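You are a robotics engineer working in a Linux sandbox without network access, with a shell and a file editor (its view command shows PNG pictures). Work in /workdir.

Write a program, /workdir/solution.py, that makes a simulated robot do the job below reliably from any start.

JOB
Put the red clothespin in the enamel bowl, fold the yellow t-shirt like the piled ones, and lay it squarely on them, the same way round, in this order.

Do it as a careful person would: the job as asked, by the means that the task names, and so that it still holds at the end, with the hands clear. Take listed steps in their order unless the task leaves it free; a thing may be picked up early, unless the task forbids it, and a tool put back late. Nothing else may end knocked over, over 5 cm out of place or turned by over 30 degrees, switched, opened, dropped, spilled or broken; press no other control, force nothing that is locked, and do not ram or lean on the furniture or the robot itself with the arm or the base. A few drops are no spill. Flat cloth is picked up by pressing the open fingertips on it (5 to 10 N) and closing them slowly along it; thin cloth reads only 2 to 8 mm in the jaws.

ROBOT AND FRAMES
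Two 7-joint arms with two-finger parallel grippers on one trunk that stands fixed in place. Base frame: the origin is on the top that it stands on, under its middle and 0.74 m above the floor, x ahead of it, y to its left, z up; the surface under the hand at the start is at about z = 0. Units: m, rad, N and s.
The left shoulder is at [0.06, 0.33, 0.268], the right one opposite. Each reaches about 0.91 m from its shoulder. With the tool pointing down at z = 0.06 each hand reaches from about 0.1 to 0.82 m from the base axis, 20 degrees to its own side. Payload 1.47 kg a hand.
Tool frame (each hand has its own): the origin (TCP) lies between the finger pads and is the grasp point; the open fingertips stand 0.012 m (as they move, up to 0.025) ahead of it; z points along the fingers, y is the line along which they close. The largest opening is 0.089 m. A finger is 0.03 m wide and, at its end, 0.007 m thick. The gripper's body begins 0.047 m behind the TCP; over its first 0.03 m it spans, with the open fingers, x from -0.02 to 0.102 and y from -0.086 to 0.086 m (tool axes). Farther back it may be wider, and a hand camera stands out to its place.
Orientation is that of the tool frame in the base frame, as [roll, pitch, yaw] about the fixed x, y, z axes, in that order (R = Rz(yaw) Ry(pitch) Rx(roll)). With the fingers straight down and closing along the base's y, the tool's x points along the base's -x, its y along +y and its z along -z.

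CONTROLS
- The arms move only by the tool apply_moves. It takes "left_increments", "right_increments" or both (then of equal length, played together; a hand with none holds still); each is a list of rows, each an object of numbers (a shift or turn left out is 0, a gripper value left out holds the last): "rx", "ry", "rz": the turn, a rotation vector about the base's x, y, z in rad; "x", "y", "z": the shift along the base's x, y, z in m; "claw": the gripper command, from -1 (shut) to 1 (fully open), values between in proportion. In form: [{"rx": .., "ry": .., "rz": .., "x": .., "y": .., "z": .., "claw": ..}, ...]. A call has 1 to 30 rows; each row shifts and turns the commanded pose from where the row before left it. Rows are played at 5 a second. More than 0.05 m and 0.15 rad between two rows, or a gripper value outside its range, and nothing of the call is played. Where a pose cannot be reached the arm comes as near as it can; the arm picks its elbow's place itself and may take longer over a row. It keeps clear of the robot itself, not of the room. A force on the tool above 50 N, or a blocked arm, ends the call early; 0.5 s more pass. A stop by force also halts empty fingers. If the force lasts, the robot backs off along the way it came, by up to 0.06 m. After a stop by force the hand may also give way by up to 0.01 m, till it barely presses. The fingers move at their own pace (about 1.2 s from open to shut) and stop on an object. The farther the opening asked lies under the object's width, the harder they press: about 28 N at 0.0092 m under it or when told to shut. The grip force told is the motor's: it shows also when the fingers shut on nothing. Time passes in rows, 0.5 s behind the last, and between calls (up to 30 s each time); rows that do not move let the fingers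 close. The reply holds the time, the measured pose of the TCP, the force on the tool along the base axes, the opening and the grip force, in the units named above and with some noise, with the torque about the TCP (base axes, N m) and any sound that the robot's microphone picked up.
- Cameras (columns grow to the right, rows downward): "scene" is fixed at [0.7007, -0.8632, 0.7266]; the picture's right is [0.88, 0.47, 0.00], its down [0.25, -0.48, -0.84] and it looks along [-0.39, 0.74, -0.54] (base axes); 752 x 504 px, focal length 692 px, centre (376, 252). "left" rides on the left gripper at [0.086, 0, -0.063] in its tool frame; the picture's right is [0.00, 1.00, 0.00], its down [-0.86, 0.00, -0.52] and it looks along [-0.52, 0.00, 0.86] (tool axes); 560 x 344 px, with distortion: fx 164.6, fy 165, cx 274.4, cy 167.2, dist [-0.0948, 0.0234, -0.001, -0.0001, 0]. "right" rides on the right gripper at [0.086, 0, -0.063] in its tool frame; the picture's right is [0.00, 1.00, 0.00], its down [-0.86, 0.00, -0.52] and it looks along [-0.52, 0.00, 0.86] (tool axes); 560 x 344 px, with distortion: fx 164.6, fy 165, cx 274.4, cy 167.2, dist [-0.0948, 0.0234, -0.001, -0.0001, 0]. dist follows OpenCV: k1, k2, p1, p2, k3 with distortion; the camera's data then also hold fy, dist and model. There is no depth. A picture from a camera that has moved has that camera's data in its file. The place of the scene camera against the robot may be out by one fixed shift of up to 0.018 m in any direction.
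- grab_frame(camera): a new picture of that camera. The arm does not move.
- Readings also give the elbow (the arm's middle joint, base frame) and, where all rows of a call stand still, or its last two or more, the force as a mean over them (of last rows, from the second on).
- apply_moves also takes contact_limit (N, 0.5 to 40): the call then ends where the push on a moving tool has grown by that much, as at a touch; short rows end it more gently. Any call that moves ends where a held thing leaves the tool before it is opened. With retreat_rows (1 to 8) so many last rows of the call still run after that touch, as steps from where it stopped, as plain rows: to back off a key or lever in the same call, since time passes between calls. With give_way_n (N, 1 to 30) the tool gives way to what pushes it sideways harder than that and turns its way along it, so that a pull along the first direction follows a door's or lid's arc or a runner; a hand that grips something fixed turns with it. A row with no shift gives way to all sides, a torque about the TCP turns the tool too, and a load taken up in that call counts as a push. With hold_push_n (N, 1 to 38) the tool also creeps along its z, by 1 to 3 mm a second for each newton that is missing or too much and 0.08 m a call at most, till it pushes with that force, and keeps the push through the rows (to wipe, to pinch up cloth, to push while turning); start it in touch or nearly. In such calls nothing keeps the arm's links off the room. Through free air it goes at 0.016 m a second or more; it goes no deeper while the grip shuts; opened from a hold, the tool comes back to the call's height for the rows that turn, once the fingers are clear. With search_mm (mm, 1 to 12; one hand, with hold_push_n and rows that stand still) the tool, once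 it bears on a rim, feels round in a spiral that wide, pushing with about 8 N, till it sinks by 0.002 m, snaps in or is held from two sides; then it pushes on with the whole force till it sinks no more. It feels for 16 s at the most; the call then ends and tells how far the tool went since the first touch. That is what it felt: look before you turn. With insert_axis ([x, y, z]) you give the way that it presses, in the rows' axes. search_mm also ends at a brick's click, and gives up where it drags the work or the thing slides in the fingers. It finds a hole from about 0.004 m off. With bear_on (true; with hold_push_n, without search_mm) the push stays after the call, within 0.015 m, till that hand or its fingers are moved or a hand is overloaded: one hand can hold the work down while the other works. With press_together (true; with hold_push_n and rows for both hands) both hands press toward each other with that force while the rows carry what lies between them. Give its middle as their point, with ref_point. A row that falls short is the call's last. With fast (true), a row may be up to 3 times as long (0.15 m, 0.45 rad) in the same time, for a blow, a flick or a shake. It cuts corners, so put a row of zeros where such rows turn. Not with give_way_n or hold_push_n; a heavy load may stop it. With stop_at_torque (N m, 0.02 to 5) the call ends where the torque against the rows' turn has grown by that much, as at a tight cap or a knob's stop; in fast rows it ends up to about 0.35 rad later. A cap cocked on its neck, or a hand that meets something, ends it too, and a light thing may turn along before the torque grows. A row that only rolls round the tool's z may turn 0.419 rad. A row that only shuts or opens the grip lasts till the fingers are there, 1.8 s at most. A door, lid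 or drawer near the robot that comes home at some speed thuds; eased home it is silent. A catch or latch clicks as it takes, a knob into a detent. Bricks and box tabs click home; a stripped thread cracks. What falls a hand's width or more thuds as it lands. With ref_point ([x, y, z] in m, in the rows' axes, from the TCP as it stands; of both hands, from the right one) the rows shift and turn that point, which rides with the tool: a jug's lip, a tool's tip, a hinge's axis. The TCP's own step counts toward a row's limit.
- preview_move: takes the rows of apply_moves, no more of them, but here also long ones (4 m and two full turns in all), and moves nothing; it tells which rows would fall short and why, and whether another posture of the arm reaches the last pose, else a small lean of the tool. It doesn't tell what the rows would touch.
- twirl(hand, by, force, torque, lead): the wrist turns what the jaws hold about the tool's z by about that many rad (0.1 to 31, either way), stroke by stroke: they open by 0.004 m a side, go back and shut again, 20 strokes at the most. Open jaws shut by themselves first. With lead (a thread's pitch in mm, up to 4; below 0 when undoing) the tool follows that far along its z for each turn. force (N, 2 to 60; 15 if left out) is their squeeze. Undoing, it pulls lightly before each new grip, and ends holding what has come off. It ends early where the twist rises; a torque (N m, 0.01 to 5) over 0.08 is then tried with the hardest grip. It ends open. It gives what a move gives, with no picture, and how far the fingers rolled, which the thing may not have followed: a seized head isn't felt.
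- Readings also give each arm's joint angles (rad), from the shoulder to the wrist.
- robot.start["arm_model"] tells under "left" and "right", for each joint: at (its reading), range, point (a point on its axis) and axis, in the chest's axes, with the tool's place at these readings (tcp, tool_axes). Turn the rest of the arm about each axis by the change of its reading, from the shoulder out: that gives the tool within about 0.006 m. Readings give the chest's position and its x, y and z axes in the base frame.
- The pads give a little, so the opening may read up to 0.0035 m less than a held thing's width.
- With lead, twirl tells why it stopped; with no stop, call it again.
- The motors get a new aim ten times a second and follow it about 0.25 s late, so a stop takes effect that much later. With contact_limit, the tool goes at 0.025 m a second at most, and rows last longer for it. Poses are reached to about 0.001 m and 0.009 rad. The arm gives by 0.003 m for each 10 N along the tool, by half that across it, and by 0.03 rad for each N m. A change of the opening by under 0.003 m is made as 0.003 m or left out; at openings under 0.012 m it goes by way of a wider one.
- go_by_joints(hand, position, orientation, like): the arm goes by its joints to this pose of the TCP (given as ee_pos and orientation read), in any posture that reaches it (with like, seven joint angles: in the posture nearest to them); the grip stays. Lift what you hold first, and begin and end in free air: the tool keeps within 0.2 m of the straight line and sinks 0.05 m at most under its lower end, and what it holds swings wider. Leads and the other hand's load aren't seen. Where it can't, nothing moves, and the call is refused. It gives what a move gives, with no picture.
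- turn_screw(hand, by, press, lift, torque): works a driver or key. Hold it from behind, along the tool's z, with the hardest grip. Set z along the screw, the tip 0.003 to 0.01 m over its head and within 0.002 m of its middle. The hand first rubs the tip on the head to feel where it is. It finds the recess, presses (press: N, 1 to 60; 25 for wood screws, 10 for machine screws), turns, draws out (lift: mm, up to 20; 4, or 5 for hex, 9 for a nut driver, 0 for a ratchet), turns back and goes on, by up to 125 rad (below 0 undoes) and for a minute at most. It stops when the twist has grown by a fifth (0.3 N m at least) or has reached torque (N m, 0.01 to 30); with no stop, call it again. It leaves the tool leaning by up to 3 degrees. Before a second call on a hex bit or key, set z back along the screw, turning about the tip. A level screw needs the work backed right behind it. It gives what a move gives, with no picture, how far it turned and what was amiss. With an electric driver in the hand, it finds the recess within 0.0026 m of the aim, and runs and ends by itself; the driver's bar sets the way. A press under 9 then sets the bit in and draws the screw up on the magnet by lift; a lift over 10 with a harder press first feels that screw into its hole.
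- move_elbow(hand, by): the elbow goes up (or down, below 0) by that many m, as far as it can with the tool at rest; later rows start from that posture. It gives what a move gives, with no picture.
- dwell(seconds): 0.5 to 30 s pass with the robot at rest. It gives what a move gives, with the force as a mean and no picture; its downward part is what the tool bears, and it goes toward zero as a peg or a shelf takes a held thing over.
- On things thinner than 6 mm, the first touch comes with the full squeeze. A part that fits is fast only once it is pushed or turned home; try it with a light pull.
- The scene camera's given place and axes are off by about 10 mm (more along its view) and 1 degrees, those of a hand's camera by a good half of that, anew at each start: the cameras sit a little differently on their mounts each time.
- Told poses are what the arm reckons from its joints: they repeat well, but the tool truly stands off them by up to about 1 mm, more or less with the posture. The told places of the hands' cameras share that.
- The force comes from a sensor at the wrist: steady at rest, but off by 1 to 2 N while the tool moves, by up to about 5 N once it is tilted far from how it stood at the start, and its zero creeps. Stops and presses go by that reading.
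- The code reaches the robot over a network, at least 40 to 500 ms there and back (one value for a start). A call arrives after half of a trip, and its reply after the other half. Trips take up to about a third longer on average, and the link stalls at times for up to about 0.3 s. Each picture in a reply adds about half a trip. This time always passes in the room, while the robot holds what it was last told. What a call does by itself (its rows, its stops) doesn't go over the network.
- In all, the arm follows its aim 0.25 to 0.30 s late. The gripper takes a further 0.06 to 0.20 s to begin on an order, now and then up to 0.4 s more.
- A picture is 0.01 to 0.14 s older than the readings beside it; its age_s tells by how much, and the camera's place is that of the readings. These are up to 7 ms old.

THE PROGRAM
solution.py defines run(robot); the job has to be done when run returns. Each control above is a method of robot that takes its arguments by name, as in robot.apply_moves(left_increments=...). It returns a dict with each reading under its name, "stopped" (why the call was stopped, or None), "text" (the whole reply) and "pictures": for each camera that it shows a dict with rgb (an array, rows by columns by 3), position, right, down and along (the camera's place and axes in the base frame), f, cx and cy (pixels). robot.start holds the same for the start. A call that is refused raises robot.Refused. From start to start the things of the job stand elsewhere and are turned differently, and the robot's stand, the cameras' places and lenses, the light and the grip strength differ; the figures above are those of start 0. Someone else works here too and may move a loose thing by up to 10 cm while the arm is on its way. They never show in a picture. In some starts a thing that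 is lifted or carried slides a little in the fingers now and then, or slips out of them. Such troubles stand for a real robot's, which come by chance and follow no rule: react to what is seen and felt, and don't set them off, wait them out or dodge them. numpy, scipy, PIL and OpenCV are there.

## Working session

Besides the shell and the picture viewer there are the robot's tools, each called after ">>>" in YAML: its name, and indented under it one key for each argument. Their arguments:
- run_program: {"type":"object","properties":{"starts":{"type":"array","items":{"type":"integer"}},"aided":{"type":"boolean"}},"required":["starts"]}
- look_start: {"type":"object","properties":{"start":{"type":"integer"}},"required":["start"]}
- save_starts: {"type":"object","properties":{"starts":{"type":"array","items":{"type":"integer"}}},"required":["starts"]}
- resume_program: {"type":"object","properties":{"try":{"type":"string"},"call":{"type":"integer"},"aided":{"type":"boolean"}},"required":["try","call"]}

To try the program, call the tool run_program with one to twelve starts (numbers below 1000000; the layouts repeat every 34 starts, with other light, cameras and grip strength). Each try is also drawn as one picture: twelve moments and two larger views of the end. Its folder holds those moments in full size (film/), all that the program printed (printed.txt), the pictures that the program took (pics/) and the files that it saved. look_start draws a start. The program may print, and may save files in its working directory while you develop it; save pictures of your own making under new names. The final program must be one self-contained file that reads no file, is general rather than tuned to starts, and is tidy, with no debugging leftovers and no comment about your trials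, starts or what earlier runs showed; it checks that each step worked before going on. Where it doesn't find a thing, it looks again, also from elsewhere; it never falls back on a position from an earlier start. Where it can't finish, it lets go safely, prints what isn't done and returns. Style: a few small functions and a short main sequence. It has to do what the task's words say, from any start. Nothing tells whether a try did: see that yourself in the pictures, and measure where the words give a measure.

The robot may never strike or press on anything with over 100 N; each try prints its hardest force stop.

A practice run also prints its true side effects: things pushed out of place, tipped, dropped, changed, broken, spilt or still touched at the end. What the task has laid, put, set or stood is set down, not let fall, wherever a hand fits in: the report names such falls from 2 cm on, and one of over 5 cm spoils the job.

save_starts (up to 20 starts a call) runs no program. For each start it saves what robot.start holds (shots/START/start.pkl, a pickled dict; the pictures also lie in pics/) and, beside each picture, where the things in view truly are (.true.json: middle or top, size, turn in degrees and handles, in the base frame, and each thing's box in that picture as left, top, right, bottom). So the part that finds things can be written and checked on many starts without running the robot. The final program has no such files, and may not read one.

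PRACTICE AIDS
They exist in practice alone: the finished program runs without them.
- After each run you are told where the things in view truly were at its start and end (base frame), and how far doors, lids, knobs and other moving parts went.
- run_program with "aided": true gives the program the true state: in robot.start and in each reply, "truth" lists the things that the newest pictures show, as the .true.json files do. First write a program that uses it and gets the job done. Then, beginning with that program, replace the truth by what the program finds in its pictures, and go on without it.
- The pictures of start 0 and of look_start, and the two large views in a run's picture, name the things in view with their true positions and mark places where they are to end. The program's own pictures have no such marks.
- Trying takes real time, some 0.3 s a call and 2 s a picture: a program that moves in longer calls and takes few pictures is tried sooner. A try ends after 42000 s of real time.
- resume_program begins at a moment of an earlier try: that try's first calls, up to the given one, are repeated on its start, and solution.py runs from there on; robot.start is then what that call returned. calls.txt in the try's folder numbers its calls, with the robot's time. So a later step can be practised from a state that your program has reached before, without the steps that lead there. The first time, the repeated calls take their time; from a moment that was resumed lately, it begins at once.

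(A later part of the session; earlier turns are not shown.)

```bash
cd /workdir; cat src/c_cloth_see.py src/d_move.py
```

```text
def cloth_edge(view):
    """Pixels along the edge of the largest yellow thing, where it borders on the bare table."""
    rgb = cv2.resize(view.rgb, None, fx=3, fy=3, interpolation=cv2.INTER_CUBIC)
    parts = blobs(coloured(rgb, "yellow"), 5000)
    if not parts:
        return np.zeros((0, 2))
    yellowness = rgb[..., :2].min(-1) - rgb[..., 2]
    near = cv2.dilate(np.uint8(parts[0]), np.ones((9, 9))) > 0
    cloth = np.uint8(near & (yellowness > 0.5 * np.median(yellowness[parts[0]])))
    edge = max(cv2.findContours(cloth, cv2.RETR_EXTERNAL, cv2.CHAIN_APPROX_NONE)[0], key=len)[::5, 0]
    darkest = cv2.erode(rgb.max(-1), np.ones((15, 15)), borderValue=0)[edge[:, 1], edge[:, 0]]
    return (edge[darkest > 70] - 1) / 3


def off_outline(points):
    """How far points, given in the shirt's own axes, lie inside its outline."""
    start, run = SHIRT_OUTLINE, np.roll(SHIRT_OUTLINE, -1, 0) - SHIRT_OUTLINE
    offset = points[:, None] - start
    share = np.clip((offset * run).sum(-1) / (run ** 2).sum(-1), 0, 1)
    distance = np.linalg.norm(offset - share[..., None] * run, axis=-1).min(1)
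    inside = [cv2.pointPolygonTest(SHIRT_OUTLINE, tuple(p), False) >= 0 for p in points.tolist()]
    return np.where(inside, distance, -distance)


def find_shirt(view):
    """The spread shirt (its place is the middle of the hem), or None."""
    edge = cloth_edge(view)[::3]
    if len(edge) < 50:
        return None
    points = view.on_level(edge, 0.002)
    middle = np.median(points, axis=0)

    def misfit(p):
        return off_outline(Patch(*p[:3]).local(points) * (1 + 0.08 * np.tanh(p[3])))

    guesses = [np.r_[middle - 0.24 * heading(yaw)[:2], yaw, 0] for yaw in np.arange(16) * PI / 8]
    best = min((least_squares(misfit, guess, loss="soft_l1", f_scale=0.01, max_nfev=40)
                for guess in guesses), key=lambda fit: fit.cost)
    return Patch(*best.x[:2], wrapped(best.x[2])) if np.mean(np.abs(best.fun) < 0.008) > 0.75 else None


def fit_shirt_and_camera(views, shirt):
    """The shirt's place and the error of the camera's mount that make all views agree."""
    edges = [cloth_edge(view) for view in views]

    def misfit(p):
        parts = [p[3:] * [1, 1, 1, 0.5, 0.5, 0.5] * 0.5]
        for view, edge in zip(views, edges):
            view.correct(p[3:])
            parts.append(off_outline(Patch(*p[:3]).local(view.on_level(edge, 0.002))))
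        return np.concatenate(parts)

    fit = least_squares(misfit, np.r_[shirt[:3], np.zeros(6)], loss="soft_l1", f_scale=0.003, max_nfev=20)
    fit = least_squares(misfit, fit.x, loss="cauchy", f_scale=0.002, max_nfev=20)
    fit_shirt_and_camera.res = fit.fun #DEV
    return Patch(*fit.x[:3]), fit.x[3:]


def cloth_points(view, near, z):
    """The places that the yellow shirt, with its print, covers round a patch."""
    rgb, points = view.from_above(near, 0.4, z)
    parts = blobs(coloured(rgb, "yellow"), 1000)
    if not parts:
        return None
    outlines = cv2.findContours(np.uint8(parts[0]), cv2.RETR_EXTERNAL, cv2.CHAIN_APPROX_NONE)[0]
    return points[cv2.fillPoly(np.uint8(parts[0]), outlines, 1) > 0]


def box_round(points, yaw):
    """The rectangle that these points fill, turned as nearly as can be to yaw."""
    def box(angle):
        low, high = np.percentile(Patch(0, 0, angle).local(points), [2, 98], axis=0)
        return Patch(*Patch(0, 0, angle).at(*(low + high) / 2)[:2], angle, *(high - low) / 0.96)
    return min(map(box, yaw + np.radians(np.arange(-45, 45, 0.5))), key=lambda b: b.length * b.width)


def collar_marks(view, patch, z):
    """How much dark seam shows near the middle of each side: ahead, left, behind and right."""
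    rgb, points = view.from_above(patch, 0.14, z, 0.001)
    light = cv2.GaussianBlur(np.log(rgb.sum(-1) + 1), (0, 0), 2)
    seams = cv2.morphologyEx(light, cv2.MORPH_BLACKHAT, np.ones((21, 21)))
    marks = []
    for side in range(4):
        along, across = np.moveaxis(patch._replace(yaw=patch.yaw + side * PI / 2).local(points), -1, 0)
        inset = (patch.length, patch.width)[side % 2] / 2 - along
        marks.append(seams[(inset > 0.02) & (inset < 0.07) & (np.abs(across) < 0.035)].mean())
    return np.array(marks)


def find_pile(view):
    """The blue shirt on top of the pile, its yaw toward the collar, or None."""
    rgb, points = view.from_above(TABLE, TABLE_HALF + 0.1, PILE_EDGE)
    for blob in blobs(coloured(rgb, "blue"), 5000):
        pile = box_round(points[blob], 0.0)
        if 0.028 < pile.length * pile.width < 0.056 and blob.sum() * 0.002 ** 2 > 0.85 * pile.length * pile.width:
            find_pile.m = collar_marks(view, pile, PILE_EDGE) #DEV
            return box_round(points[blob], pile.yaw + collar_marks(view, pile, PILE_EDGE).argmax() * PI / 2)
    return None


# ---------------------------------------------------------------------------------- moving

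class Chain:
    """The kinematics of one arm."""

    def __init__(self, start, side):
        model = start["arm_model"][side]
        origin, axes = np.array(start["chest position"]), np.array(start["chest axes"]).T
        self.readings, self.limits = np.array(model["at"]), np.array(model["range"])
        self.points, self.axes = model["point"] @ axes.T + origin, model["axis"] @ axes.T
        self.tcp, self.tool = axes @ model["tcp"] + origin, axes @ np.array(model["tool_axes"]).T
        self.shoulder = self.points[1]

    def forward(self, angles):
        rotation, shift, points, axes = np.eye(3), np.zeros(3), [], []
        for point, axis, own in zip(self.points, self.axes, turn(self.axes, (angles - self.readings)[:, None])):
            points.append(rotation @ point + shift)
            axes.append(rotation @ axis)
            shift, rotation = shift + rotation @ (point - own @ point), rotation @ own
        return rotation @ self.tcp + shift, rotation @ self.tool, np.array(points), np.array(axes)

    def solve(self, tcp, tool, angles):
        for _ in range(60):
            now, now_tool, points, axes = self.forward(angles)
            error = np.r_[tcp - now, 0.3 * Rotation.from_matrix(tool @ now_tool.T).as_rotvec()]
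            jacobian = np.vstack([np.cross(axes, now - points).T, 0.3 * axes.T])
            inverse = jacobian.T @ np.linalg.inv(jacobian @ jacobian.T + 1e-4 * np.eye(6))
            step = inverse @ error - (np.eye(7) - inverse @ jacobian)[:, 2] * 0.3 * angles[2]
            angles = np.clip(angles + step / max(1, np.abs(step).max() / 0.3), *self.limits.T)
        return 100 * np.linalg.norm(error) + abs(angles[4]) + 0.1 * abs(angles[6]), angles.tolist()

    def posture(self, tcp, tool):
        """Joint angles for this pose, with the elbow up and the arm facing it."""
        swing = bearing(tcp - 0.1 * tool[:, 2] - self.shoulder) * self.axes[0, 2]
        return min(self.solve(tcp, tool, np.array([swing, 0, 0, 1.8, 0, 1.2, roll])) for roll in (-2, 0, 2))[1]


class Hand:
    """One arm with its gripper and camera.  A pose is the fingertips' place and the tool's axes."""

    def __init__(self, robot, side):
        self.robot, self.side, self.reply = robot, side, robot.start
        self.chain = Chain(robot.start, side)
        self.mount_error = np.zeros(6)

    @property
    def gap(self):
        return self.reply[self.side + "_finger_gap"]

    @property
    def pose(self):
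        tool = Rotation.from_euler("xyz", self.reply[self.side + "_orientation"]).as_matrix()
        return self.reply[self.side + "_ee_pos"] + TIP_AHEAD * tool[:, 2], tool

    def polar(self, point):
        """How far a point lies from the arm's upright axis, and in which direction."""
        offset = np.subtract(point[:2], self.chain.shoulder[:2])
        return np.linalg.norm(offset), bearing(offset)

    def out_of_reach(self, tip, tool):
        """By how much the wrist would be too near to the shoulder or too far from it."""
        wrist = tip - WRIST_BEHIND * tool[:, 2] - self.chain.shoulder
        along = wrist @ tool[:, 2]
        stretch = np.hypot(along, np.linalg.norm(wrist - along * tool[:, 2]) - 0.076)
        return max(0.0, 0.2 - np.hypot(*wrist[:2]), 0.136 - stretch, stretch - 0.638)

    def cramped(self, tip, tool):
        """By how much the gripper would be too near to the post or to the arm's own foot."""
        corners = tip + GRIPPER_CORNERS @ tool.T
        to_post = np.hypot(corners[:, 0] - np.clip(corners[:, 0], *POST_PLATE), corners[:, 1])
        to_foot = np.linalg.norm((corners - self.chain.shoulder)[:, :2], axis=1)
        return max(0.0, 0.05 - to_post.min(), 0.08 - to_foot.min())

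    def eased(self, tip, tool):
        """The pose, with the tool leant in or out just enough to be in reach."""
        radius, direction = self.polar(tip)
        for lean in np.arange(0, 1.2, 0.01) * (1 if radius < 0.4 else -1):
            leant = turn(heading(direction + PI / 2), lean) @ tool
            if not self.out_of_reach(tip, leant):
                break
        return tip, leant

    def play(self, rows, **options):
        """Play rows of increments; tell whether they all ran."""
        for first in range(0, len(rows), 30):
            self.reply = self.robot.apply_moves(**{self.side + "_increments": rows[first:first + 30]}, **options)
            dev_log(self, 'play %d %s' % (len(rows), options)) #DEV
            if self.reply["stopped"]:
                return False
        return True

    def follow(self, poses, opening=None, step=0.049, **options):
        """Go through these poses on straight lines."""
        (tip, tool), rows = self.pose, []
        for next_tip, next_tool in poses:
            shift = next_tip - tip - TIP_AHEAD * (next_tool - tool)[:, 2]
            spin = Rotation.from_matrix(next_tool @ tool.T).as_rotvec()
            count = int(max(np.linalg.norm(shift) / step, np.linalg.norm(spin) / 0.148)) + 1
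            rows += [row(shift / count, spin / count, opening)] * count
            tip, tool = next_tip, next_tool
        return self.play(rows, **options)

    def swing(self, tip, tool):
        tcp = tip - TIP_AHEAD * tool[:, 2]
        self.reply = self.robot.go_by_joints(
            hand=self.side, position=tcp.tolist(), like=self.chain.posture(tcp, tool),
            orientation=Rotation.from_matrix(tool).as_euler("xyz").tolist())
        dev_log(self, 'fly') #DEV

    def fly(self, tip, tool):
        """Go to a pose through free air; where there is no direct way, by way of an upright pose higher up."""
        try:
            self.swing(tip, tool)
        except self.robot.Refused:
            dev_note('REFUSED', tip, tool[:, 2], tool[:, 0]) #DEV
            radius, direction = self.polar((tip + self.pose[0]) / 2)
            middle = self.chain.shoulder + np.clip(radius, 0.3, 0.4) * heading(direction)
            self.swing(middle, down(direction + PI))
            self.swing(tip, tool)

    def grip(self, opening):
        self.play([row(opening=opening)])

    def back_off(self, height, opening=None):
        """Draw back along the fingers till they are this high."""
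        tip, tool = self.pose
        self.follow([above(tip, tool, max(0.0, height - tip[2]))], opening, step=0.03)

    def look(self, camera=None):
        picture = self.robot.grab_frame(camera=camera or self.side)["pictures"][camera or self.side]
        dev_pic(self, camera or self.side, picture) #DEV
        return View(picture, np.zeros(6) if camera else self.mount_error)

    def look_down(self, point, height, yaw=None):
        """A picture from straight above a point."""
        radius, direction = self.polar(point)
        if yaw is None:
            yaw = direction - np.interp(radius, [0.3, 0.5], [PI / 2, PI])
        tool = down(yaw, CAMERA_PITCH)
        self.fly(np.r_[point[:2], height] - tool @ (CAMERA_IN_TOOL - TIP_AHEAD * UP), tool)
        if self.gap < FULL_OPENING - 0.005:
            self.grip(FULL_OPENING)
        return self.look()

    def park(self):
        """Draw the hand back, high up, where it is out of the other one's way."""
        direction = -0.6
        yaw = direction + (PI / 2 if self.side == "left" else -PI / 2)
        self.fly(np.r_[(self.chain.shoulder + 0.23 * heading(direction))[:2], 0.42], down(yaw))


def row(shift=(0, 0, 0), spin=(0, 0, 0), opening=None):
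    values = dict(zip(("x", "y", "z", "rx", "ry", "rz"), map(float, (*shift, *spin))))
    if opening is not None:
        values["claw"] = float(np.clip(2 * opening / FULL_OPENING - 1, -1, 1))
    return values


def above(tip, tool, height):
    """The pose drawn back along the fingers, so that it is higher by this much."""
    return tip + tool[:, 2] * height / tool[2, 2], tool


def apart(one, other):
    return np.hypot(one[0] - other[0], one[1] - other[1])
```

```bash
cd /workdir; cat src/e_pin.py src/f_cloth.py
```

```text
# ---------------------------------------------------------------------------------- the clothespin

PIN_HOVER = 0.14
PIN_OPENING = 0.06


def search(hand, finder, name):
    """Find a thing from where the hand is, with the fixed camera, or from other places."""
    found = finder(hand.look()) or finder(hand.look("scene"))
    for x, y, yaw in [(0.3, 0.1, PI), (0.3, 0.1, PI / 2), (0.3, 0.1, 0.0), (0.3, 0.1, -PI / 2)]:
        if found:
            break
        hand.fly(np.array([x, y, 0.3]), down(yaw))
        found = finder(hand.look())
    if not found:
        raise Trouble(f"the {name} was not found")
    return found


def roomy_tool(hand, tip, wish, leeway):
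    """Tool axes that fit in at this place, with a yaw near wish or opposite, and upright or keeping a load level."""
    direction = hand.polar(tip)[1]
    slant = np.clip(hand.pose[1][2, :2], -0.25, 0.25) if holds_pin(hand) else np.zeros(2)
    leans = [np.eye(3)] + [turn(heading(way * PI / 4), by) for by in (0.1, 0.2, 0.3, 0.4, 0.5) for way in range(8)]

    def cost(choice):
        off, lean = choice
        tool, roll = lean @ down(wish + off), wrapped(wish + off - direction)
        unfit = hand.out_of_reach(tip, tool) + hand.cramped(tip, tool) + (abs(roll) < 0.3)
        toward_wall = max(0.0, -tool[:, 2] @ heading(bearing(tip))) if holds_pin(hand) else 0.0
        return (abs(wrapped(off, PI)) / leeway + abs(wrapped(roll - PI / 2)) / 3 + 100 * unfit + 15 * toward_wall
                + np.hypot(*(tool[2, :2] - slant) * [3, 4.5]))

    offs = [half + step * leeway for half in (0, PI) for step in np.arange(-3, 3.1, 0.5)]
    off, lean = min(((off, lean) for off in offs for lean in leans), key=cost)
    return lean @ down(wish + off)


def hover_over(hand, finder, name, across, leeway):
    """Bring the hand over a thing and follow it till it lies still.  Gives the thing and the tool's axes."""
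    thing = search(hand, finder, name)
    for _ in range(6):
        tool = roomy_tool(hand, thing.at(), thing.yaw + across, leeway)
        hand.fly(*above(thing.at(), tool, PIN_HOVER))
        seen = finder(hand.look())
        if seen and apart(seen, thing) < 0.012 and abs(wrapped(seen.yaw - thing.yaw, PI)) < leeway:
            return seen, tool
        thing = seen or search(hand, finder, name)
    raise Trouble(f"the {name} could not be followed")


def holds_pin(hand):
    return 0.005 < hand.gap < 0.028


def pick_pin(hand):
    """Try once to take the red pin by its middle; tell whether it is held."""
    pin, tool = hover_over(hand, find_pin, "red clothespin", 0.0, 0.12)
    lowest = 0.002 + 0.012 * abs(tool[2, 1]) + 0.015 * abs(tool[2, 0])
    hand.follow([above(pin.at(), tool, height) for height in (0.1, 0.06)], PIN_OPENING)
    seen = find_pin(hand.look())
    if seen and apart(seen, pin) < 0.02:
        hand.follow([above(seen.at(z=lowest), tool, height) for height in (0.03, 0.0)], contact_limit=6)
        if hand.pose[0][2] < lowest + 0.006:
            hand.grip(0.0)
    if not holds_pin(hand):
        hand.grip(PIN_OPENING)
    hand.back_off(PIN_HOVER)
    return holds_pin(hand)


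def set_pin_in_bowl(hand):
    """Lay the held pin across those in the bowl.  Where the bowl is not as it was seen, look again."""
    for _ in range(4):
        bowl, tool = hover_over(hand, find_bowl, "enamel bowl", PI / 2, 0.6)
        if not holds_pin(hand):
            return
        goal = bowl.at(z=0.02)
        hand.follow([above(goal, tool, height) for height in (0.09, 0.06)])
        seen = find_bowl(hand.look())
        if seen and apart(seen, bowl) < 0.015 and hand.follow([above(goal, tool, 0.028)], contact_limit=5):
            hand.follow([above(goal, tool, -0.015)], step=0.0015, contact_limit=3)
            hand.grip(hand.gap + 0.012)
            hand.back_off(PIN_HOVER)
            return
        hand.back_off(PIN_HOVER)
    raise Trouble("the bowl could not be reached")


def put_pin_in_bowl(hand):
    for _ in range(5):
        if pick_pin(hand):
            set_pin_in_bowl(hand)
        hand.grip(FULL_OPENING)
        view = hand.look()
        pin, bowl = find_pin(view), find_bowl(view)
        dev_note('check', pin, bowl) #DEV
        if pin and bowl and apart(pin, bowl) < BOWL_RADIUS - 0.025:
            return
    raise Trouble("the red clothespin is not in the bowl")


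# ---------------------------------------------------------------------------------- the shirt

SHIRT_LENGTH = 0.447
P = dict(du=0.015, swipe=0, swz=0.013, hw=0.045, hh=0.1, hp=0.35, hz=0.022, hend=0.412, hwz=0.015, gw=0.085, over=0.025, lean0=0.0, lean=0.2, wz=0.018, arc=1.0,
         drag_u=0.16, drag_psi=-PI / 2, drag_f=4, su=0.06, sz=0.010, s0=0.05, nz=0.012, rel=2, rise=0.02, push=0.012, ramp=0.02, hrel=2, hrise=0.012, plean=-0.15, pz=0.009)


def survey(hand):
    """Find the spread shirt and the pile, and learn how the hand's camera sits."""
    for place in [(0.42, -0.18), (0.55, -0.3), (0.35, 0.0), (0.3, -0.4)]:
        views = [hand.look_down(place, 0.42)]
        shirt = find_shirt(views[0])
        if shirt:
            break
    else:
        raise Trouble("the spread yellow t-shirt was not found")
    views += [hand.look_down(shirt.at(0.24), 0.38, shirt.yaw - yaw) for yaw in (PI / 2, PI)]
    shirt, hand.mount_error = fit_shirt_and_camera(views, shirt)
    pile = find_pile(views[-1])
    dev_tag('pile') #DEV
    pile = find_pile(hand.look_down(pile or shirt.at(0.15, -0.42), 0.33))
    if not pile:
        raise Trouble("the pile was not found")
    return shirt, pile


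def pinch(hand, tip, tool, opening, drift=np.zeros(3)):
    """Press the open fingertips on the cloth and close them slowly; the hand drifts meanwhile."""
    hand.fly(*above(tip, tool, 0.12))
    hand.follow([above(tip, tool, height) for height in (0.08, 0.045, 0.012, 0.0)], opening)
    count = max(4, round(opening / 0.012))
    closing = [row(drift / count + [1e-4 * (-1) ** i, 0, 0], opening=opening * (1 - (i + 1) / count)) for i in range(count)]
    hand.play([row(-0.001 * UP)] + closing + [row()], hold_push_n=7)
    return hand.gap


def let_go(hand, opening):
    """Open the fingers, draw them out of the cloth and rise."""
    tip, tool = hand.pose
    out = tip - 0.04 * tool[:, 2]
    hand.follow([(tip + 0.001 * i * UP, tool) for i in (1, 2, 3)] + [(out, tool), (out + 0.08 * UP, tool)], opening)


class Track:
    """A line on the table that a hand works along, its jaws closing along it or across it."""

    def __init__(self, hand, line, tool_yaw=None):
        self.hand, self.line = hand, line
        self.upright = down(line.yaw - PI / 2 if tool_yaw is None else tool_yaw)

    def pose(self, along, z, lean=0.0):
        """The wrist leads the fingertips by this lean, or by the nearest one that is in reach."""
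        tip, axis = self.line.at(along, 0, z), heading(self.line.yaw + PI / 2)
        radius, direction = self.hand.polar(tip)
        for angle in np.linspace(lean, 0.0 if radius < 0.4 else -np.sign(np.cos(direction - self.line.yaw)), 80):
            tool = turn(axis, angle) @ self.upright
            if not self.hand.out_of_reach(tip, tool):
                break
        return self.hand.eased(tip, tool)


def gather(track, edge, width, thickness):
    """Push an edge up against a finger that stands on the cloth.  Gives that finger's place along the track."""
    tip, tool = track.pose(edge - 0.008 + width / 2, 0.003 + thickness, -thickness / width)
    pinch(track.hand, tip, tool, width, width / 2 * heading(track.line.yaw))
    return edge - 0.008 + width


def turn_over(track, start, end, height, lean, last_z):
    """Carry the held edge over in an arch, as one turns a page."""
    track.hand.follow([track.pose(start + (end - start) * (1 - np.cos(PI * t)) / 2,
                                  0.004 + (last_z - 0.004) * t + height * np.sin(PI * t), lean * t) for t in np.arange(1, 11) / 10])


def wipe_out(track, start, end, z):
    """Let go of a gathered edge and brush it flat with the trailing finger."""
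    hand = track.hand
    hand.follow([track.pose(start, z + 0.004, 0.1)] + [track.pose(start + 0.004 * i, z + 0.002, 0.1) for i in (1, 2)])
    hand.follow([track.pose(start + 0.01 + 0.001 * i, z, 0.05) for i in (1, 2, 3)] +
                [track.pose(along, z - 0.001, 0.05) for along in np.arange(start + 0.025, end + 0.04, 0.012)] +
                [track.pose(end + 0.035, z + rise, 0.05) for rise in (0.03, 0.1)], 0.04)


def brush_open(track, start, end, z, rise, push, ramp):
    """Let go of a gathered edge and lift it up and over with the trailing finger."""
    hand = track.hand
    hand.follow([track.pose(start, z, 0.1)])
    hand.follow([track.pose(start + 0.003 * i, z, 0.05) for i in (1, 2, 3)] +
                [track.pose(along, z + rise * np.clip((along - start - 0.009 - push) / ramp, 0, 1), 0.05) for along in np.arange(start + 0.017, end + 0.035, 0.008)] +
                [track.pose(end + 0.03, z + 0.1, 0.05)], 0.03)


def smooth_ahead(hand, line, along, z):
    """Hold the cloth down with one finger while the other one brushes along the line."""
    poses, openings = [], np.linspace(0.0, FULL_OPENING, 10)
    leant = turn(heading(line.yaw + PI / 2), P['plean']) @ down(line.yaw - PI / 2)
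    ahead = turn(heading(line.yaw + PI / 2), P['plean']) @ heading(line.yaw)
    radius, direction = hand.polar(line.at(along))
    for tilt in np.arange(0, 0.6, 0.02) * np.sign(np.sin(direction - line.yaw)) * np.sign(radius - 0.4):
        tool = turn(heading(line.yaw), tilt) @ leant
        if not any(hand.out_of_reach(line.at(along + d, 0, z), tool) for d in (0, 0.045)):
            break
    dev_note('smooth tilt', tilt) #DEV
    tip = line.at(along, 0, z + 0.012 * abs(tool[2, 0]))
    hand.follow([hand.eased(tip + height * UP, tool) for height in (0.08, 0.05, 0.025, 0.01)] + [(tip, tool)], 0.0)
    way = turn(heading(line.yaw), tilt) @ ahead
    hand.play([row(way * (b - a) / 2 + tool[:, 2] * (shortened(b) - shortened(a)), opening=b) for a, b in zip(openings, openings[1:])] + [row()])
    hand.back_off(z + 0.08)


def fold_side(hand, shirt, side):
    """Take a sleeve and turn that side of the shirt over onto its back.  side is 1 for left, -1 for right."""
    span = 0.222
    track = Track(hand, Patch(*shirt.at(0.30, side * 0.215)[:2], shirt.yaw - side * (PI / 2 - P['du'] / span)), shirt.yaw - PI)
    pinch(hand, *track.pose(0.0, 0.003), 0.03)
    turn_over(track, 0.0, span, 0.061, 0.8, 0.018)
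    if P['swipe']:
        wipe_out(track, span, span + 0.03, P['swz'])
    else:
        let_go(hand, 0.03)


def see_strip(hand, near):
    """The shirt with its sides folded in; its place is the middle of the hem."""
    points = cloth_points(hand.look_down(near.at(0.24), 0.38, near.yaw - PI), Patch(*near.at(0.22)[:2], near.yaw), 0.005)
    box = box_round(points, near.yaw)
    along, across = box.local(points).T
    middle = along[np.abs(across) < 0.012]
    return Patch(*box.at(middle.min())[:2], box.yaw, np.ptp(middle), box.width)


def room_for_hem(hand, strip, margin):
    tip, tool = strip.at(P['hw'] / 2 - 0.008), down(strip.yaw - PI / 2)
    return hand.polar(tip)[0] > 0.208 + margin and not hand.cramped(tip - margin * heading(strip.yaw), tool)


def slide_strip(hand, strip):
    """Press on the strip and slide it, turning it about its collar, till the hand has room at the hem."""
    def moved(swing, shift):
        return Patch(*(strip.at(SHIRT_LENGTH + shift) - SHIRT_LENGTH * heading(strip.yaw + swing))[:2], strip.yaw + swing)

    choices = [(swing, shift) for swing in np.arange(-0.5, 0.51, 0.025) for shift in (0, 0.02, 0.04, 0.06)]
    swing, shift = min((c for c in choices if room_for_hem(hand, moved(*c), 0.02)), key=lambda c: abs(c[0]) + 6 * c[1])
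    dev_save('slide', moved(swing, shift)); dev_note('swing', swing, shift) #DEV
    count = int(max(abs(swing) * 0.3, shift) / 0.012) + 2
    places = [moved(swing * i / count, shift * i / count) for i in range(count + 1)]
    tip, tool = strip.at(P['drag_u'], 0, -0.005), down(strip.yaw + P['drag_psi'])
    hand.fly(*above(tip, tool, 0.12))
    hand.follow([above(tip, tool, height) for height in (0.08, 0.045, 0.012, 0.0)], FULL_OPENING)
    rows = [row(b.at(P['drag_u']) - a.at(P['drag_u']), UP * swing / count) for a, b in zip(places, places[1:])]
    hand.play([row(-0.001 * UP)] + [row()] * 3 + rows, hold_push_n=P['drag_f'])
    hand.back_off(0.1)
    return places[-1]


def fold_hem(hand, strip):
    """Take the middle of the hem and lay it at the collar."""
    track = Track(hand, strip)
    start = gather(track, 0.0, P['hw'], 0.001)
    turn_over(track, start, P['hend'] - start, P['hh'], P['hp'], P['hz'])
    dev_snap(hand, 'hend') #DEV
    if P['hrel'] == 2:
        brush_open(track, P['hend'] - start, P['hend'], P['hwz'], P['hrise'], 0.01, 0.015)
    else:
        let_go(hand, 0.04)
    if P['hrel'] == 3:
        dev_snap(hand, 'roll0')
        smooth_ahead(hand, strip, P['hend'] - start - 0.04, 0.008)


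def see_packet(hand, near, z):
    points = cloth_points(hand.look_down(near, 0.3 + z), near, z)
    return box_round(points, near.yaw)


def lay_on_pile(hand, packet, pile):
    """Lift the packet by its fold, turn it round, and lay it over on the pile, collar first."""
    lift = Track(hand, packet)
    start = gather(lift, -packet.length / 2, P['gw'], 0.008)
    lying = packet.length / 2 - start + 0.02
    hanging = lying + 0.012
    top = hanging + 0.13
    hand.follow([lift.pose(start + 0.1 * t * t, 0.02 + (top - 0.02) * t) for t in np.arange(1, 9) / 8])
    spin = wrapped(pile.yaw - packet.yaw) - PI
    lay = Track(hand, pile._replace(yaw=packet.yaw + spin))
    collar = -pile.length / 2 - 0.012
    first, end = collar - P['over'], collar + lying
    here, (there, last_tool) = hand.pose[0], lay.pose(first, PILE_TOP + hanging + 0.03, P['lean0'])
    tilt = Rotation.from_matrix(last_tool @ lay.upright.T).as_rotvec()
    hand.follow([hand.eased(here + (there - here) * [t, t, t ** 4], turn(tilt, t ** 3) @ turn(UP, spin * t) @ lift.upright) for t in np.arange(1, 27) / 26])
    dev_snap(hand, 'hang') #DEV
    def curve(t): return P['arc'] * np.sin(PI / 2 * t) + (1 - P['arc']) * t
    hand.follow([lay.pose(first + (end - first) * curve(t), PILE_TOP + (P['wz'] + 0.004) * t + hanging * curve(1 - t) * (1 - 0.05 * (1 - t)), P['lean0'] + (P['lean'] - P['lean0']) * t)
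                 for t in np.arange(0, 13) / 12])
    dev_snap(hand, 'laid') #DEV
    if P['rel'] == 2:
        brush_open(lay, end, pile.length / 2, PILE_TOP + P['wz'], P['rise'], P['push'], P['ramp'])
    else:
        let_go(hand, 0.04)


def shortened(opening):
    """By how much the fingers fall short of their full length at this opening."""
    return 0.055 * (1 - np.cos(np.arcsin(opening / 0.11 - 0.15)))


def spread_collar(hand, packet):
    """Set the fingertips on the cloth below the collar and part them, which draws out a pleat."""
    track = Track(hand, packet._replace(yaw=packet.yaw - PI), packet.yaw - PI)
    z = PILE_TOP + P['sz'] - shortened(P['s0'])
    tip, tool = track.pose(-P['su'], z)
    tip = tip + 0.015 * abs(tool[2, 0]) * UP
    hand.fly(*above(tip, tool, 0.1))
    hand.follow([above(tip, tool, height) for height in (0.07, 0.04, 0.015, 0.0)], P['s0'])
    openings = np.linspace(P['s0'], FULL_OPENING, 7)
    hand.play([row(tool[:, 2] * (shortened(b) - shortened(a)), opening=b) for a, b in zip(openings, openings[1:])] + [row()])
    hand.back_off(PILE_TOP + 0.1)


def nudge(hand, packet, goal):
    """Set the open fingertips on the packet and slide it to the goal."""
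    spin = wrapped(goal.yaw - packet.yaw)
    along = np.clip(packet.local(goal[:2])[0] * 2, -0.04, 0.04)
    z = PILE_TOP + P['nz'] - shortened(FULL_OPENING)
    poses = []
    for t in np.linspace(0, 1, int(max(apart(packet, goal), abs(spin) * 0.05) / 0.005) + 3):
        x, y, yaw = np.add(packet[:3], t * np.array([goal.x - packet.x, goal.y - packet.y, spin]))
        tip, tool = Track(hand, Patch(x, y, yaw - PI), yaw - PI).pose(-along, z)
        poses.append((tip + 0.015 * abs(tool[2, 0]) * UP, tool))
    hand.fly(*above(*poses[0], 0.1))
    hand.follow([above(*poses[0], height) for height in (0.07, 0.04, 0.015, 0.0)] + poses, FULL_OPENING)
    hand.back_off(PILE_TOP + 0.1)
```

```bash
cd /workdir; cat src/y_dev.py src/v_var.py src/z_exp.py dev/mk.sh; cat dev/stage.py; cat dev/mock.py
```

```text
import json, time
DEV = dict(log=open('log.txt', 'w'), t0=time.time(), n=0, tag=None)
def dev_note(*a):
    print(*[('P(%s)' % ' '.join('%.3f' % x for x in v)) if isinstance(v, Patch) else (np.round(v, 3) if isinstance(v, (np.ndarray, float)) else v) for v in a], file=DEV['log'], flush=True)
def dev_log(h, what):
    l, s = h.reply, h.side
    dev_note(f"[{l['clock']:.1f} {time.time()-DEV['t0']:.0f}] {s[0].upper()} {what} tip={np.round(h.pose[0],3)} z={np.round(h.pose[1][:,2],2)} f={l[s+'_ft_force']} gap={h.gap} g={l[s+'_grasp_force']} q={np.round(l[s+'_joint angles'],1)}", 'STOP:' + str(l['stopped'])[:120] if l['stopped'] else '')
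def dev_pic(h, cam, c):
    tag = DEV['tag'] or 'p%02d' % DEV['n']; DEV['n'] += 1; DEV['tag'] = None
    cv2.imwrite(f'{tag}.png', c['rgb'][:, :, ::-1]); d = {k: (v.tolist() if hasattr(v, 'tolist') else v) for k, v in c.items() if k != 'rgb'}
    d['fix'] = (h.mount_error if cam == h.side else np.zeros(6)).tolist(); json.dump(d, open(f'{tag}.json', 'w')); dev_note('pic', tag, cam)
def dev_tag(t): DEV['tag'] = t
def dev_snap(h, tag, cam=None): dev_tag(tag); h.look(cam)
def dev_save(name, p): json.dump([float(x) for x in p], open(name + '.frame', 'w')); dev_note(name, p)


def run(robot):
    import traceback
    try: dev_run(robot)
    except Exception as e:
        dev_note(traceback.format_exc()); print('EXC', repr(e)[:200])
        if type(robot).__name__ == 'Mock': raise




VAR = {0: dict(rise=0.02, hw=0.045), 12: dict(rise=0.03, hw=0.035, gw=0.075), 23: dict(rel=3, lean=0.6, hrel=3), 15: dict(rise=0.02, push=0.0, ramp=0.03, hw=0.055, plean=-0.1),
       3: dict(rise=0.03, hrise=0.02), 5: dict(rise=0.02, gw=0.075, hw=0.035, hrise=0.008), 6: dict(rel=3, lean=0.6, hrel=3, hw=0.055, plean=-0.2), 8: dict(rise=0.012, push=0.0, ramp=0.015, hw=0.055, hrise=0.02),
       10: dict(rise=0.03, push=0.0, gw=0.075, hrel=3, hw=0.035), 17: dict(rel=3, gw=0.075, hh=0.08, hp=0.2), 25: dict(rise=0.04, push=0.008, ramp=0.025, hh=0.08, hw=0.035), 32: dict(rise=0.02, gw=0.065, hw=0.05, hh=0.085)}
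def dev_run(robot):
    left, right = Hand(robot, "left"), Hand(robot, "right")
    right.park()
    try:
        put_pin_in_bowl(left)
    except (Trouble, robot.Refused) as e:
        print('PIN', repr(e)[:300]); left.back_off(0.15)
    left.park()
    shirt, pile = survey(right)
    k = int(np.argmin(np.linalg.norm(np.array(CENTRES) - shirt.at(0.231)[:2], axis=1)))
    P.update(VAR.get(k, {})); dev_note('layout', k, VAR.get(k)); dev_save('shirt', shirt); dev_save('pile', pile)
    fold_side(right, shirt, 1); fold_side(right, shirt, -1)
    dev_tag('strip'); strip = see_strip(right, shirt); dev_save('strip', strip)
    for i in range(2):
        if room_for_hem(right, strip, 0): break
        near = slide_strip(right, strip)
        dev_tag('slid'); strip = see_strip(right, near); dev_save('slid', strip)
    dev_save('strip2', strip)
    fold_hem(right, strip)
    dev_tag('pack'); packet = see_packet(right, Patch(*strip.at(0.33)[:2], strip.yaw), 0.012); dev_save('pack', packet)
    lay_on_pile(right, packet, pile)
    def see(tag):
        dev_tag(tag); end = see_packet(right, pile, 0.056); dev_save(tag, end)
        print(tag, np.round(1000 * np.r_[pile.local(end[:2]), end.length, end.width]).astype(int), round(np.degrees(end.yaw - pile.yaw)), end=' ')
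        return end
    end = see('end')
    line = end._replace(yaw=pile.yaw - PI)
    right.fly(*Track(right, line).pose(0.0, PILE_TOP + 0.12))
    smooth_ahead(right, line, -0.005, PILE_TOP + P['pz'])
    end = see('smooth')
    spread_collar(right, end._replace(yaw=pile.yaw))
    end = see('spread')
    print(round(time.time() - DEV['t0']))
    radius, az = right.polar(pile)
    yaw = az - np.interp(radius, [0.3, 0.5], [PI / 2, 0.6 * PI])
    right.fly(*right.eased(pile.at(z=0.12) - 0.1 * heading(yaw), down(yaw, -0.1))); dev_snap(right, 'low')
cd /workdir; cat src/{a_head,b_see,c_cloth_see,d_move,e_pin,f_cloth,y_dev,v_var}.py dev/centres.py src/z_exp.py > solution.py
exec(open('/workdir/dev/lib.py').read())
# usage: stage.py RUN cols tag:frame:z:half[:along] ...
run,cols=sys.argv[1],int(sys.argv[2]); ims=[]
only=[int(x) for x in os.environ.get('ONLY','').split()]
for d in dirs(run):
    if only and num(d) not in only: continue
    for spec in sys.argv[3:]:
        a=spec.split(':'); tag,fr,z,half=a[0],a[1],float(a[2]),float(a[3]); n=int(os.environ.get('N',300))
        if not os.path.exists(f'{d}/{tag}.png') or not os.path.exists(f'{d}/{fr}.frame'): ims.append(np.zeros((n+1,n+1,3),np.uint8)); continue
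        F=frame(d,fr); F=Patch(*F.at(float(a[4]) if len(a)>4 else 0)[:2],F.yaw)
        im=top(V(f'{d}/{tag}.png'),F,half,z,2*half/n)[:n+1,:n+1]
        if fr=='pile':
            k=n/(2*half); cv2.rectangle(im,(int(n/2-0.092*k),int(n/2-0.116*k)),(int(n/2+0.092*k),int(n/2+0.108*k)),(0,200,0),1)
        ims.append(label(np.ascontiguousarray(im),f'{num(d)} {tag}'))
sheet(ims,cols)
"kinematic stand-in for the robot, to catch errors before a slow run"
import sys,os,pickle,json,numpy as np,cv2
sys.path.insert(0,'/workdir/dev')
from truth import truth,shirt
from scipy.spatial.transform import Rotation as Rot
os.makedirs('/tmp/mock',exist_ok=True)
src=open('/workdir/solution.py').read()
K={0:(0.77,-0.472,61),1:(0.264,-0.63,32),2:(0.758,-0.48,45),4:(0.274,-0.611,-19),7:(0.287,-0.61,5),9:(0.291,-0.481,-14),11:(0.636,-0.456,77),13:(0.664,-0.533,27),14:(0.717,-0.477,36),15:(0.719,-0.487,16),18:(0.648,-0.485,32),19:(0.267,-0.59,15),20:(0.692,-0.55,57),21:(0.237,-0.518,-5),22:(0.365,-0.719,-16),23:(0.685,-0.475,14),24:(0.2,-0.59,-11),26:(0.713,-0.526,17)}
K={**{int(k):v for k,v in json.load(open('/workdir/dev/piles.json')).items() if abs(v[2])<100},**K}
class Mock:
    class Refused(Exception): pass
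    def __init__(s,i,ns):
        s.start=pickle.load(open(f'/workdir/shots/{i}/start.pkl','rb')); s.s=dict(s.start); s.ns=ns; s.arm={h:ns['Chain'](s.start,h) for h in('left','right')}; s.shut={'left':0,'right':0}
    def set(s,h,p,R,q,what):
        c,q=s.arm[h].solve(np.array(p),R,np.array(q)); x,Q,_,_=s.arm[h].forward(np.array(q)); e=np.linalg.norm(np.r_[x-p,0.3*Rot.from_matrix(R@Q.T).as_rotvec()])
        if e>0.003:
            import traceback; print('  IK',what,[f.name for f in traceback.extract_stack()[2:-2]],h,np.round(p,2),round(e,3),np.round(q,1))
        s.s[h+'_ee_pos']=list(p); s.s[h+'_orientation']=list(Rot.from_matrix(R).as_euler('xyz')); s.s[h+'_joint angles']=q
    def apply_moves(s,**kw):
        for h in('left','right'):
            rows=kw.get(h+'_increments',[]); assert len(rows)<=30
            for r in rows:
                d=np.array([r.get(k,0) for k in 'xyz']); w=np.array([r.get('r'+k,0) for k in 'xyz']); assert np.linalg.norm(d)<=0.05 and np.linalg.norm(w)<=0.15
                s.set(h,s.s[h+'_ee_pos']+d,(Rot.from_rotvec(w)*Rot.from_euler('xyz',s.s[h+'_orientation'])).as_matrix(),s.s[h+'_joint angles'],'row'); s.s['clock']+=0.2
                if 'claw' in r: s.s[h+'_finger_gap']=max(0.008,(r['claw']+1)*0.0445)
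        s.s['clock']+=0.7; return dict(s.s)
    def go_by_joints(s,hand,position,orientation,like=None):
        s.set(hand,np.array(position),Rot.from_euler('xyz',orientation).as_matrix(),like,'fly'); s.s['clock']+=3; return dict(s.s)
    def grab_frame(s,camera): return dict(pictures={camera:s.start['pictures'][camera]})
    def dwell(s,seconds): return dict(s.s)
os.chdir('/tmp/mock')
for i in map(int,sys.argv[1:]):
    ns={}; exec(src,ns); P=ns['Patch']; th=truth(i); o,y=shirt(th); m=Mock(i,ns)
    def patch(t): return P(*t['centre'][:2],np.radians(t['yaw']))
    st=dict(pin=patch(th['red clothespin'])); bowl=patch(th['enamel bowl']); S=P(*o,y); k=K.get(i); pile=P(k[0],k[1],np.radians(k[2]),0.212,0.18) if k else P(*S.at(0.1,-0.42)[:2],y,0.212,0.18)
    f=ns['set_pin_in_bowl']
    def setpin(h): f(h); st['pin']=bowl
    ns.update(find_pin=lambda v:st['pin'],find_bowl=lambda v:bowl,set_pin_in_bowl=setpin,find_shirt=lambda v,*a:S,fit_shirt_and_camera=lambda v,s:(S,np.zeros(6)),find_pile=lambda v:pile)
    if os.path.exists('/workdir/dev/mock_cloth.py'): exec(open('/workdir/dev/mock_cloth.py').read())
    print('start',i); ns['run'](m); print('  clock',round(m.s['clock']))
```

```bash
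cd /workdir; cat dev/lib.py; N=240 python3 dev/stage.py 014 8 pack:strip2:0.012:0.16:0.33 end:pile:0.056:0.16:-0.02; ls runs/014_start16; cat runs/014_start16/printed.txt
```

```text
import sys,pickle,time,os,glob,json; sys.path.insert(0,'/workdir/dev')
from truth import *
from vis import load
exec(''.join(open('/workdir/src/'+f).read() for f in ('a_head.py','b_see.py','c_cloth_see.py','d_move.py')))
def V(f):
    c=load(f); return View(c,np.array(c.get('fix',np.zeros(6))))
def top(v,p,half,z,step=0.001,grid=0.05):
    im=np.ascontiguousarray(np.uint8(np.clip(v.from_above(p,half,z,step)[0][::-1,::-1,::-1],0,255)))
    if grid:
        for a in np.arange(-20,21)*grid:
            for b in np.arange(-20,21)*grid: cv2.circle(im,(int(round((half-b)/step)),int(round((half-a)/step))),2 if abs(a*b)<1e-9 else 1,(0,0,255),-1)
    return im
def sheet(ims,cols,out='/workdir/view/a.png'):
    ims=list(ims)
    while len(ims)%cols: ims.append(ims[0]*0)
    cv2.imwrite(out,np.vstack([np.hstack(ims[i:i+cols]) for i in range(0,len(ims),cols)]))
def label(im,t): cv2.putText(im,t,(4,16),0,0.55,(255,0,0),2); return im
def frame(d,n): return Patch(*json.load(open(f'{d}/{n}.frame')))
def dirs(run): return sorted(glob.glob(f'/workdir/runs/{run}_start*'),key=num)
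def num(d): return int(d.split('start')[1].split('/')[0].split('_')[0])
calls.txt
end.frame
end.json
end.png
film
film.png
hang.json
hang.png
hang_s.json
hang_s.png
hend.json
hend.png
laid.json
laid.png
laid_s.json
laid_s.png
log.txt
low.json
low.png
nudged.frame
nudged.json
nudged.png
p00.json
p00.png
p01.json
p01.png
p02.json
p02.png
p03.json
p03.png
p04.json
p04.png
p05.json
p05.png
p06.json
p06.png
p07.json
p07.png
p08.json
p08.png
p09.json
p09.png
p10.json
p10.png
p11.json
p11.png
pack.frame
pack.json
pack.png
pics
pile.frame
pile.json
pile.png
printed.txt
shirt.frame
solution.py
spread.frame
spread.json
spread.png
strip.frame
strip.json
strip.png
strip2.frame
end [-21  -2 204 187] -1 spread [-21  -2 202 188] 0 nudged [-20  -2 203 187] -1 4081
```

View /workdir/view/a.png

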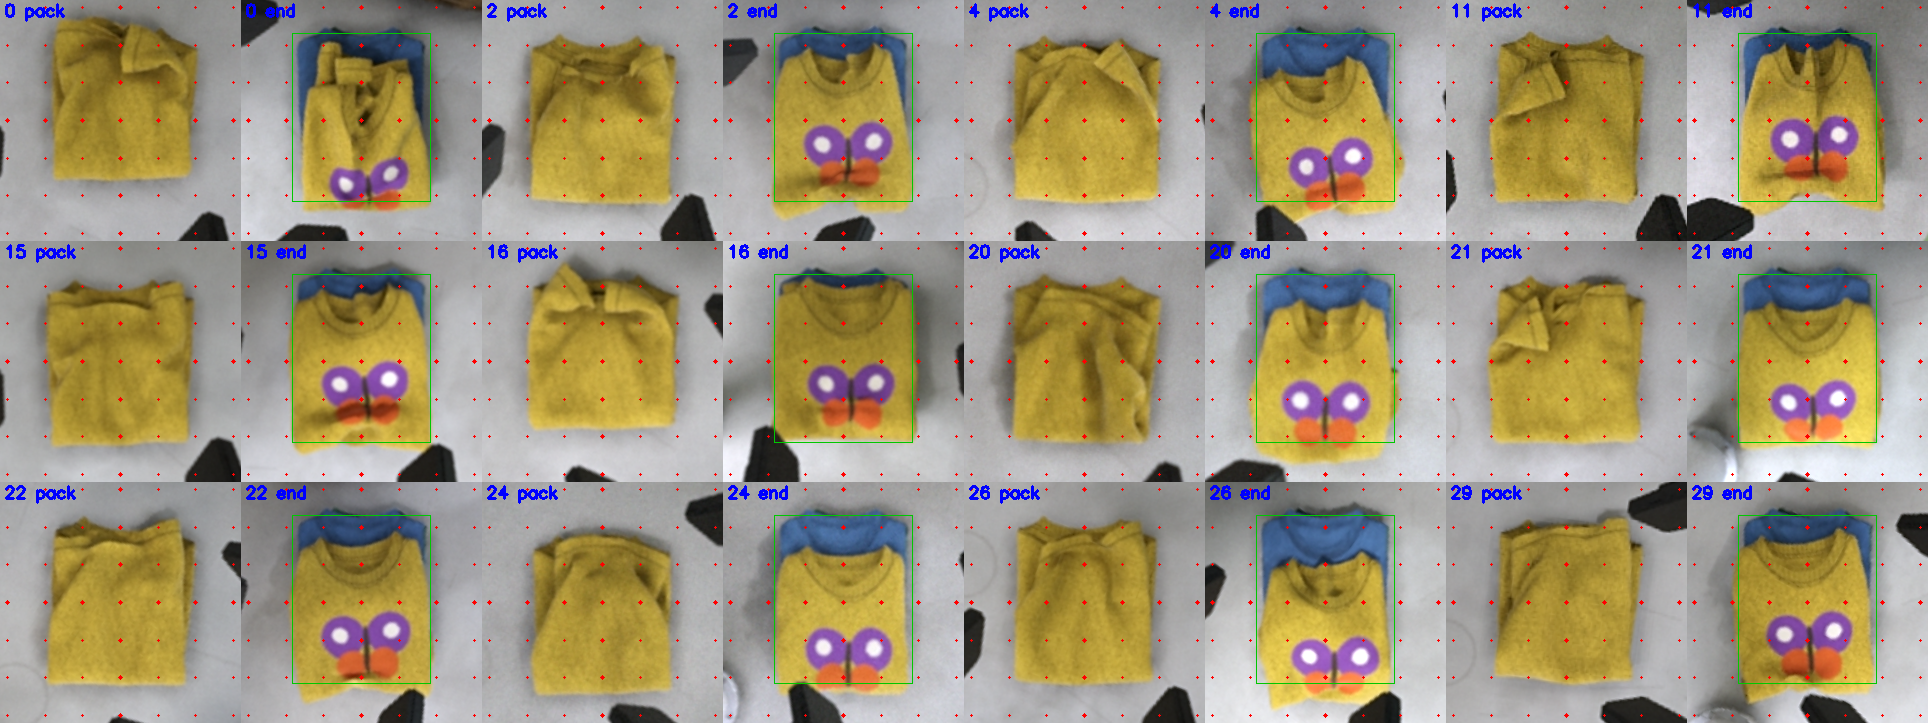

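```bash
cd /workdir; N=240 python3 dev/stage.py 015 8 laid:pile:0.056:0.16:-0.02 end:pile:0.056:0.16:-0.02 smooth:pile:0.056:0.16:-0.02 spread:pile:0.056:0.16:-0.02
```

```text
(no output)
```

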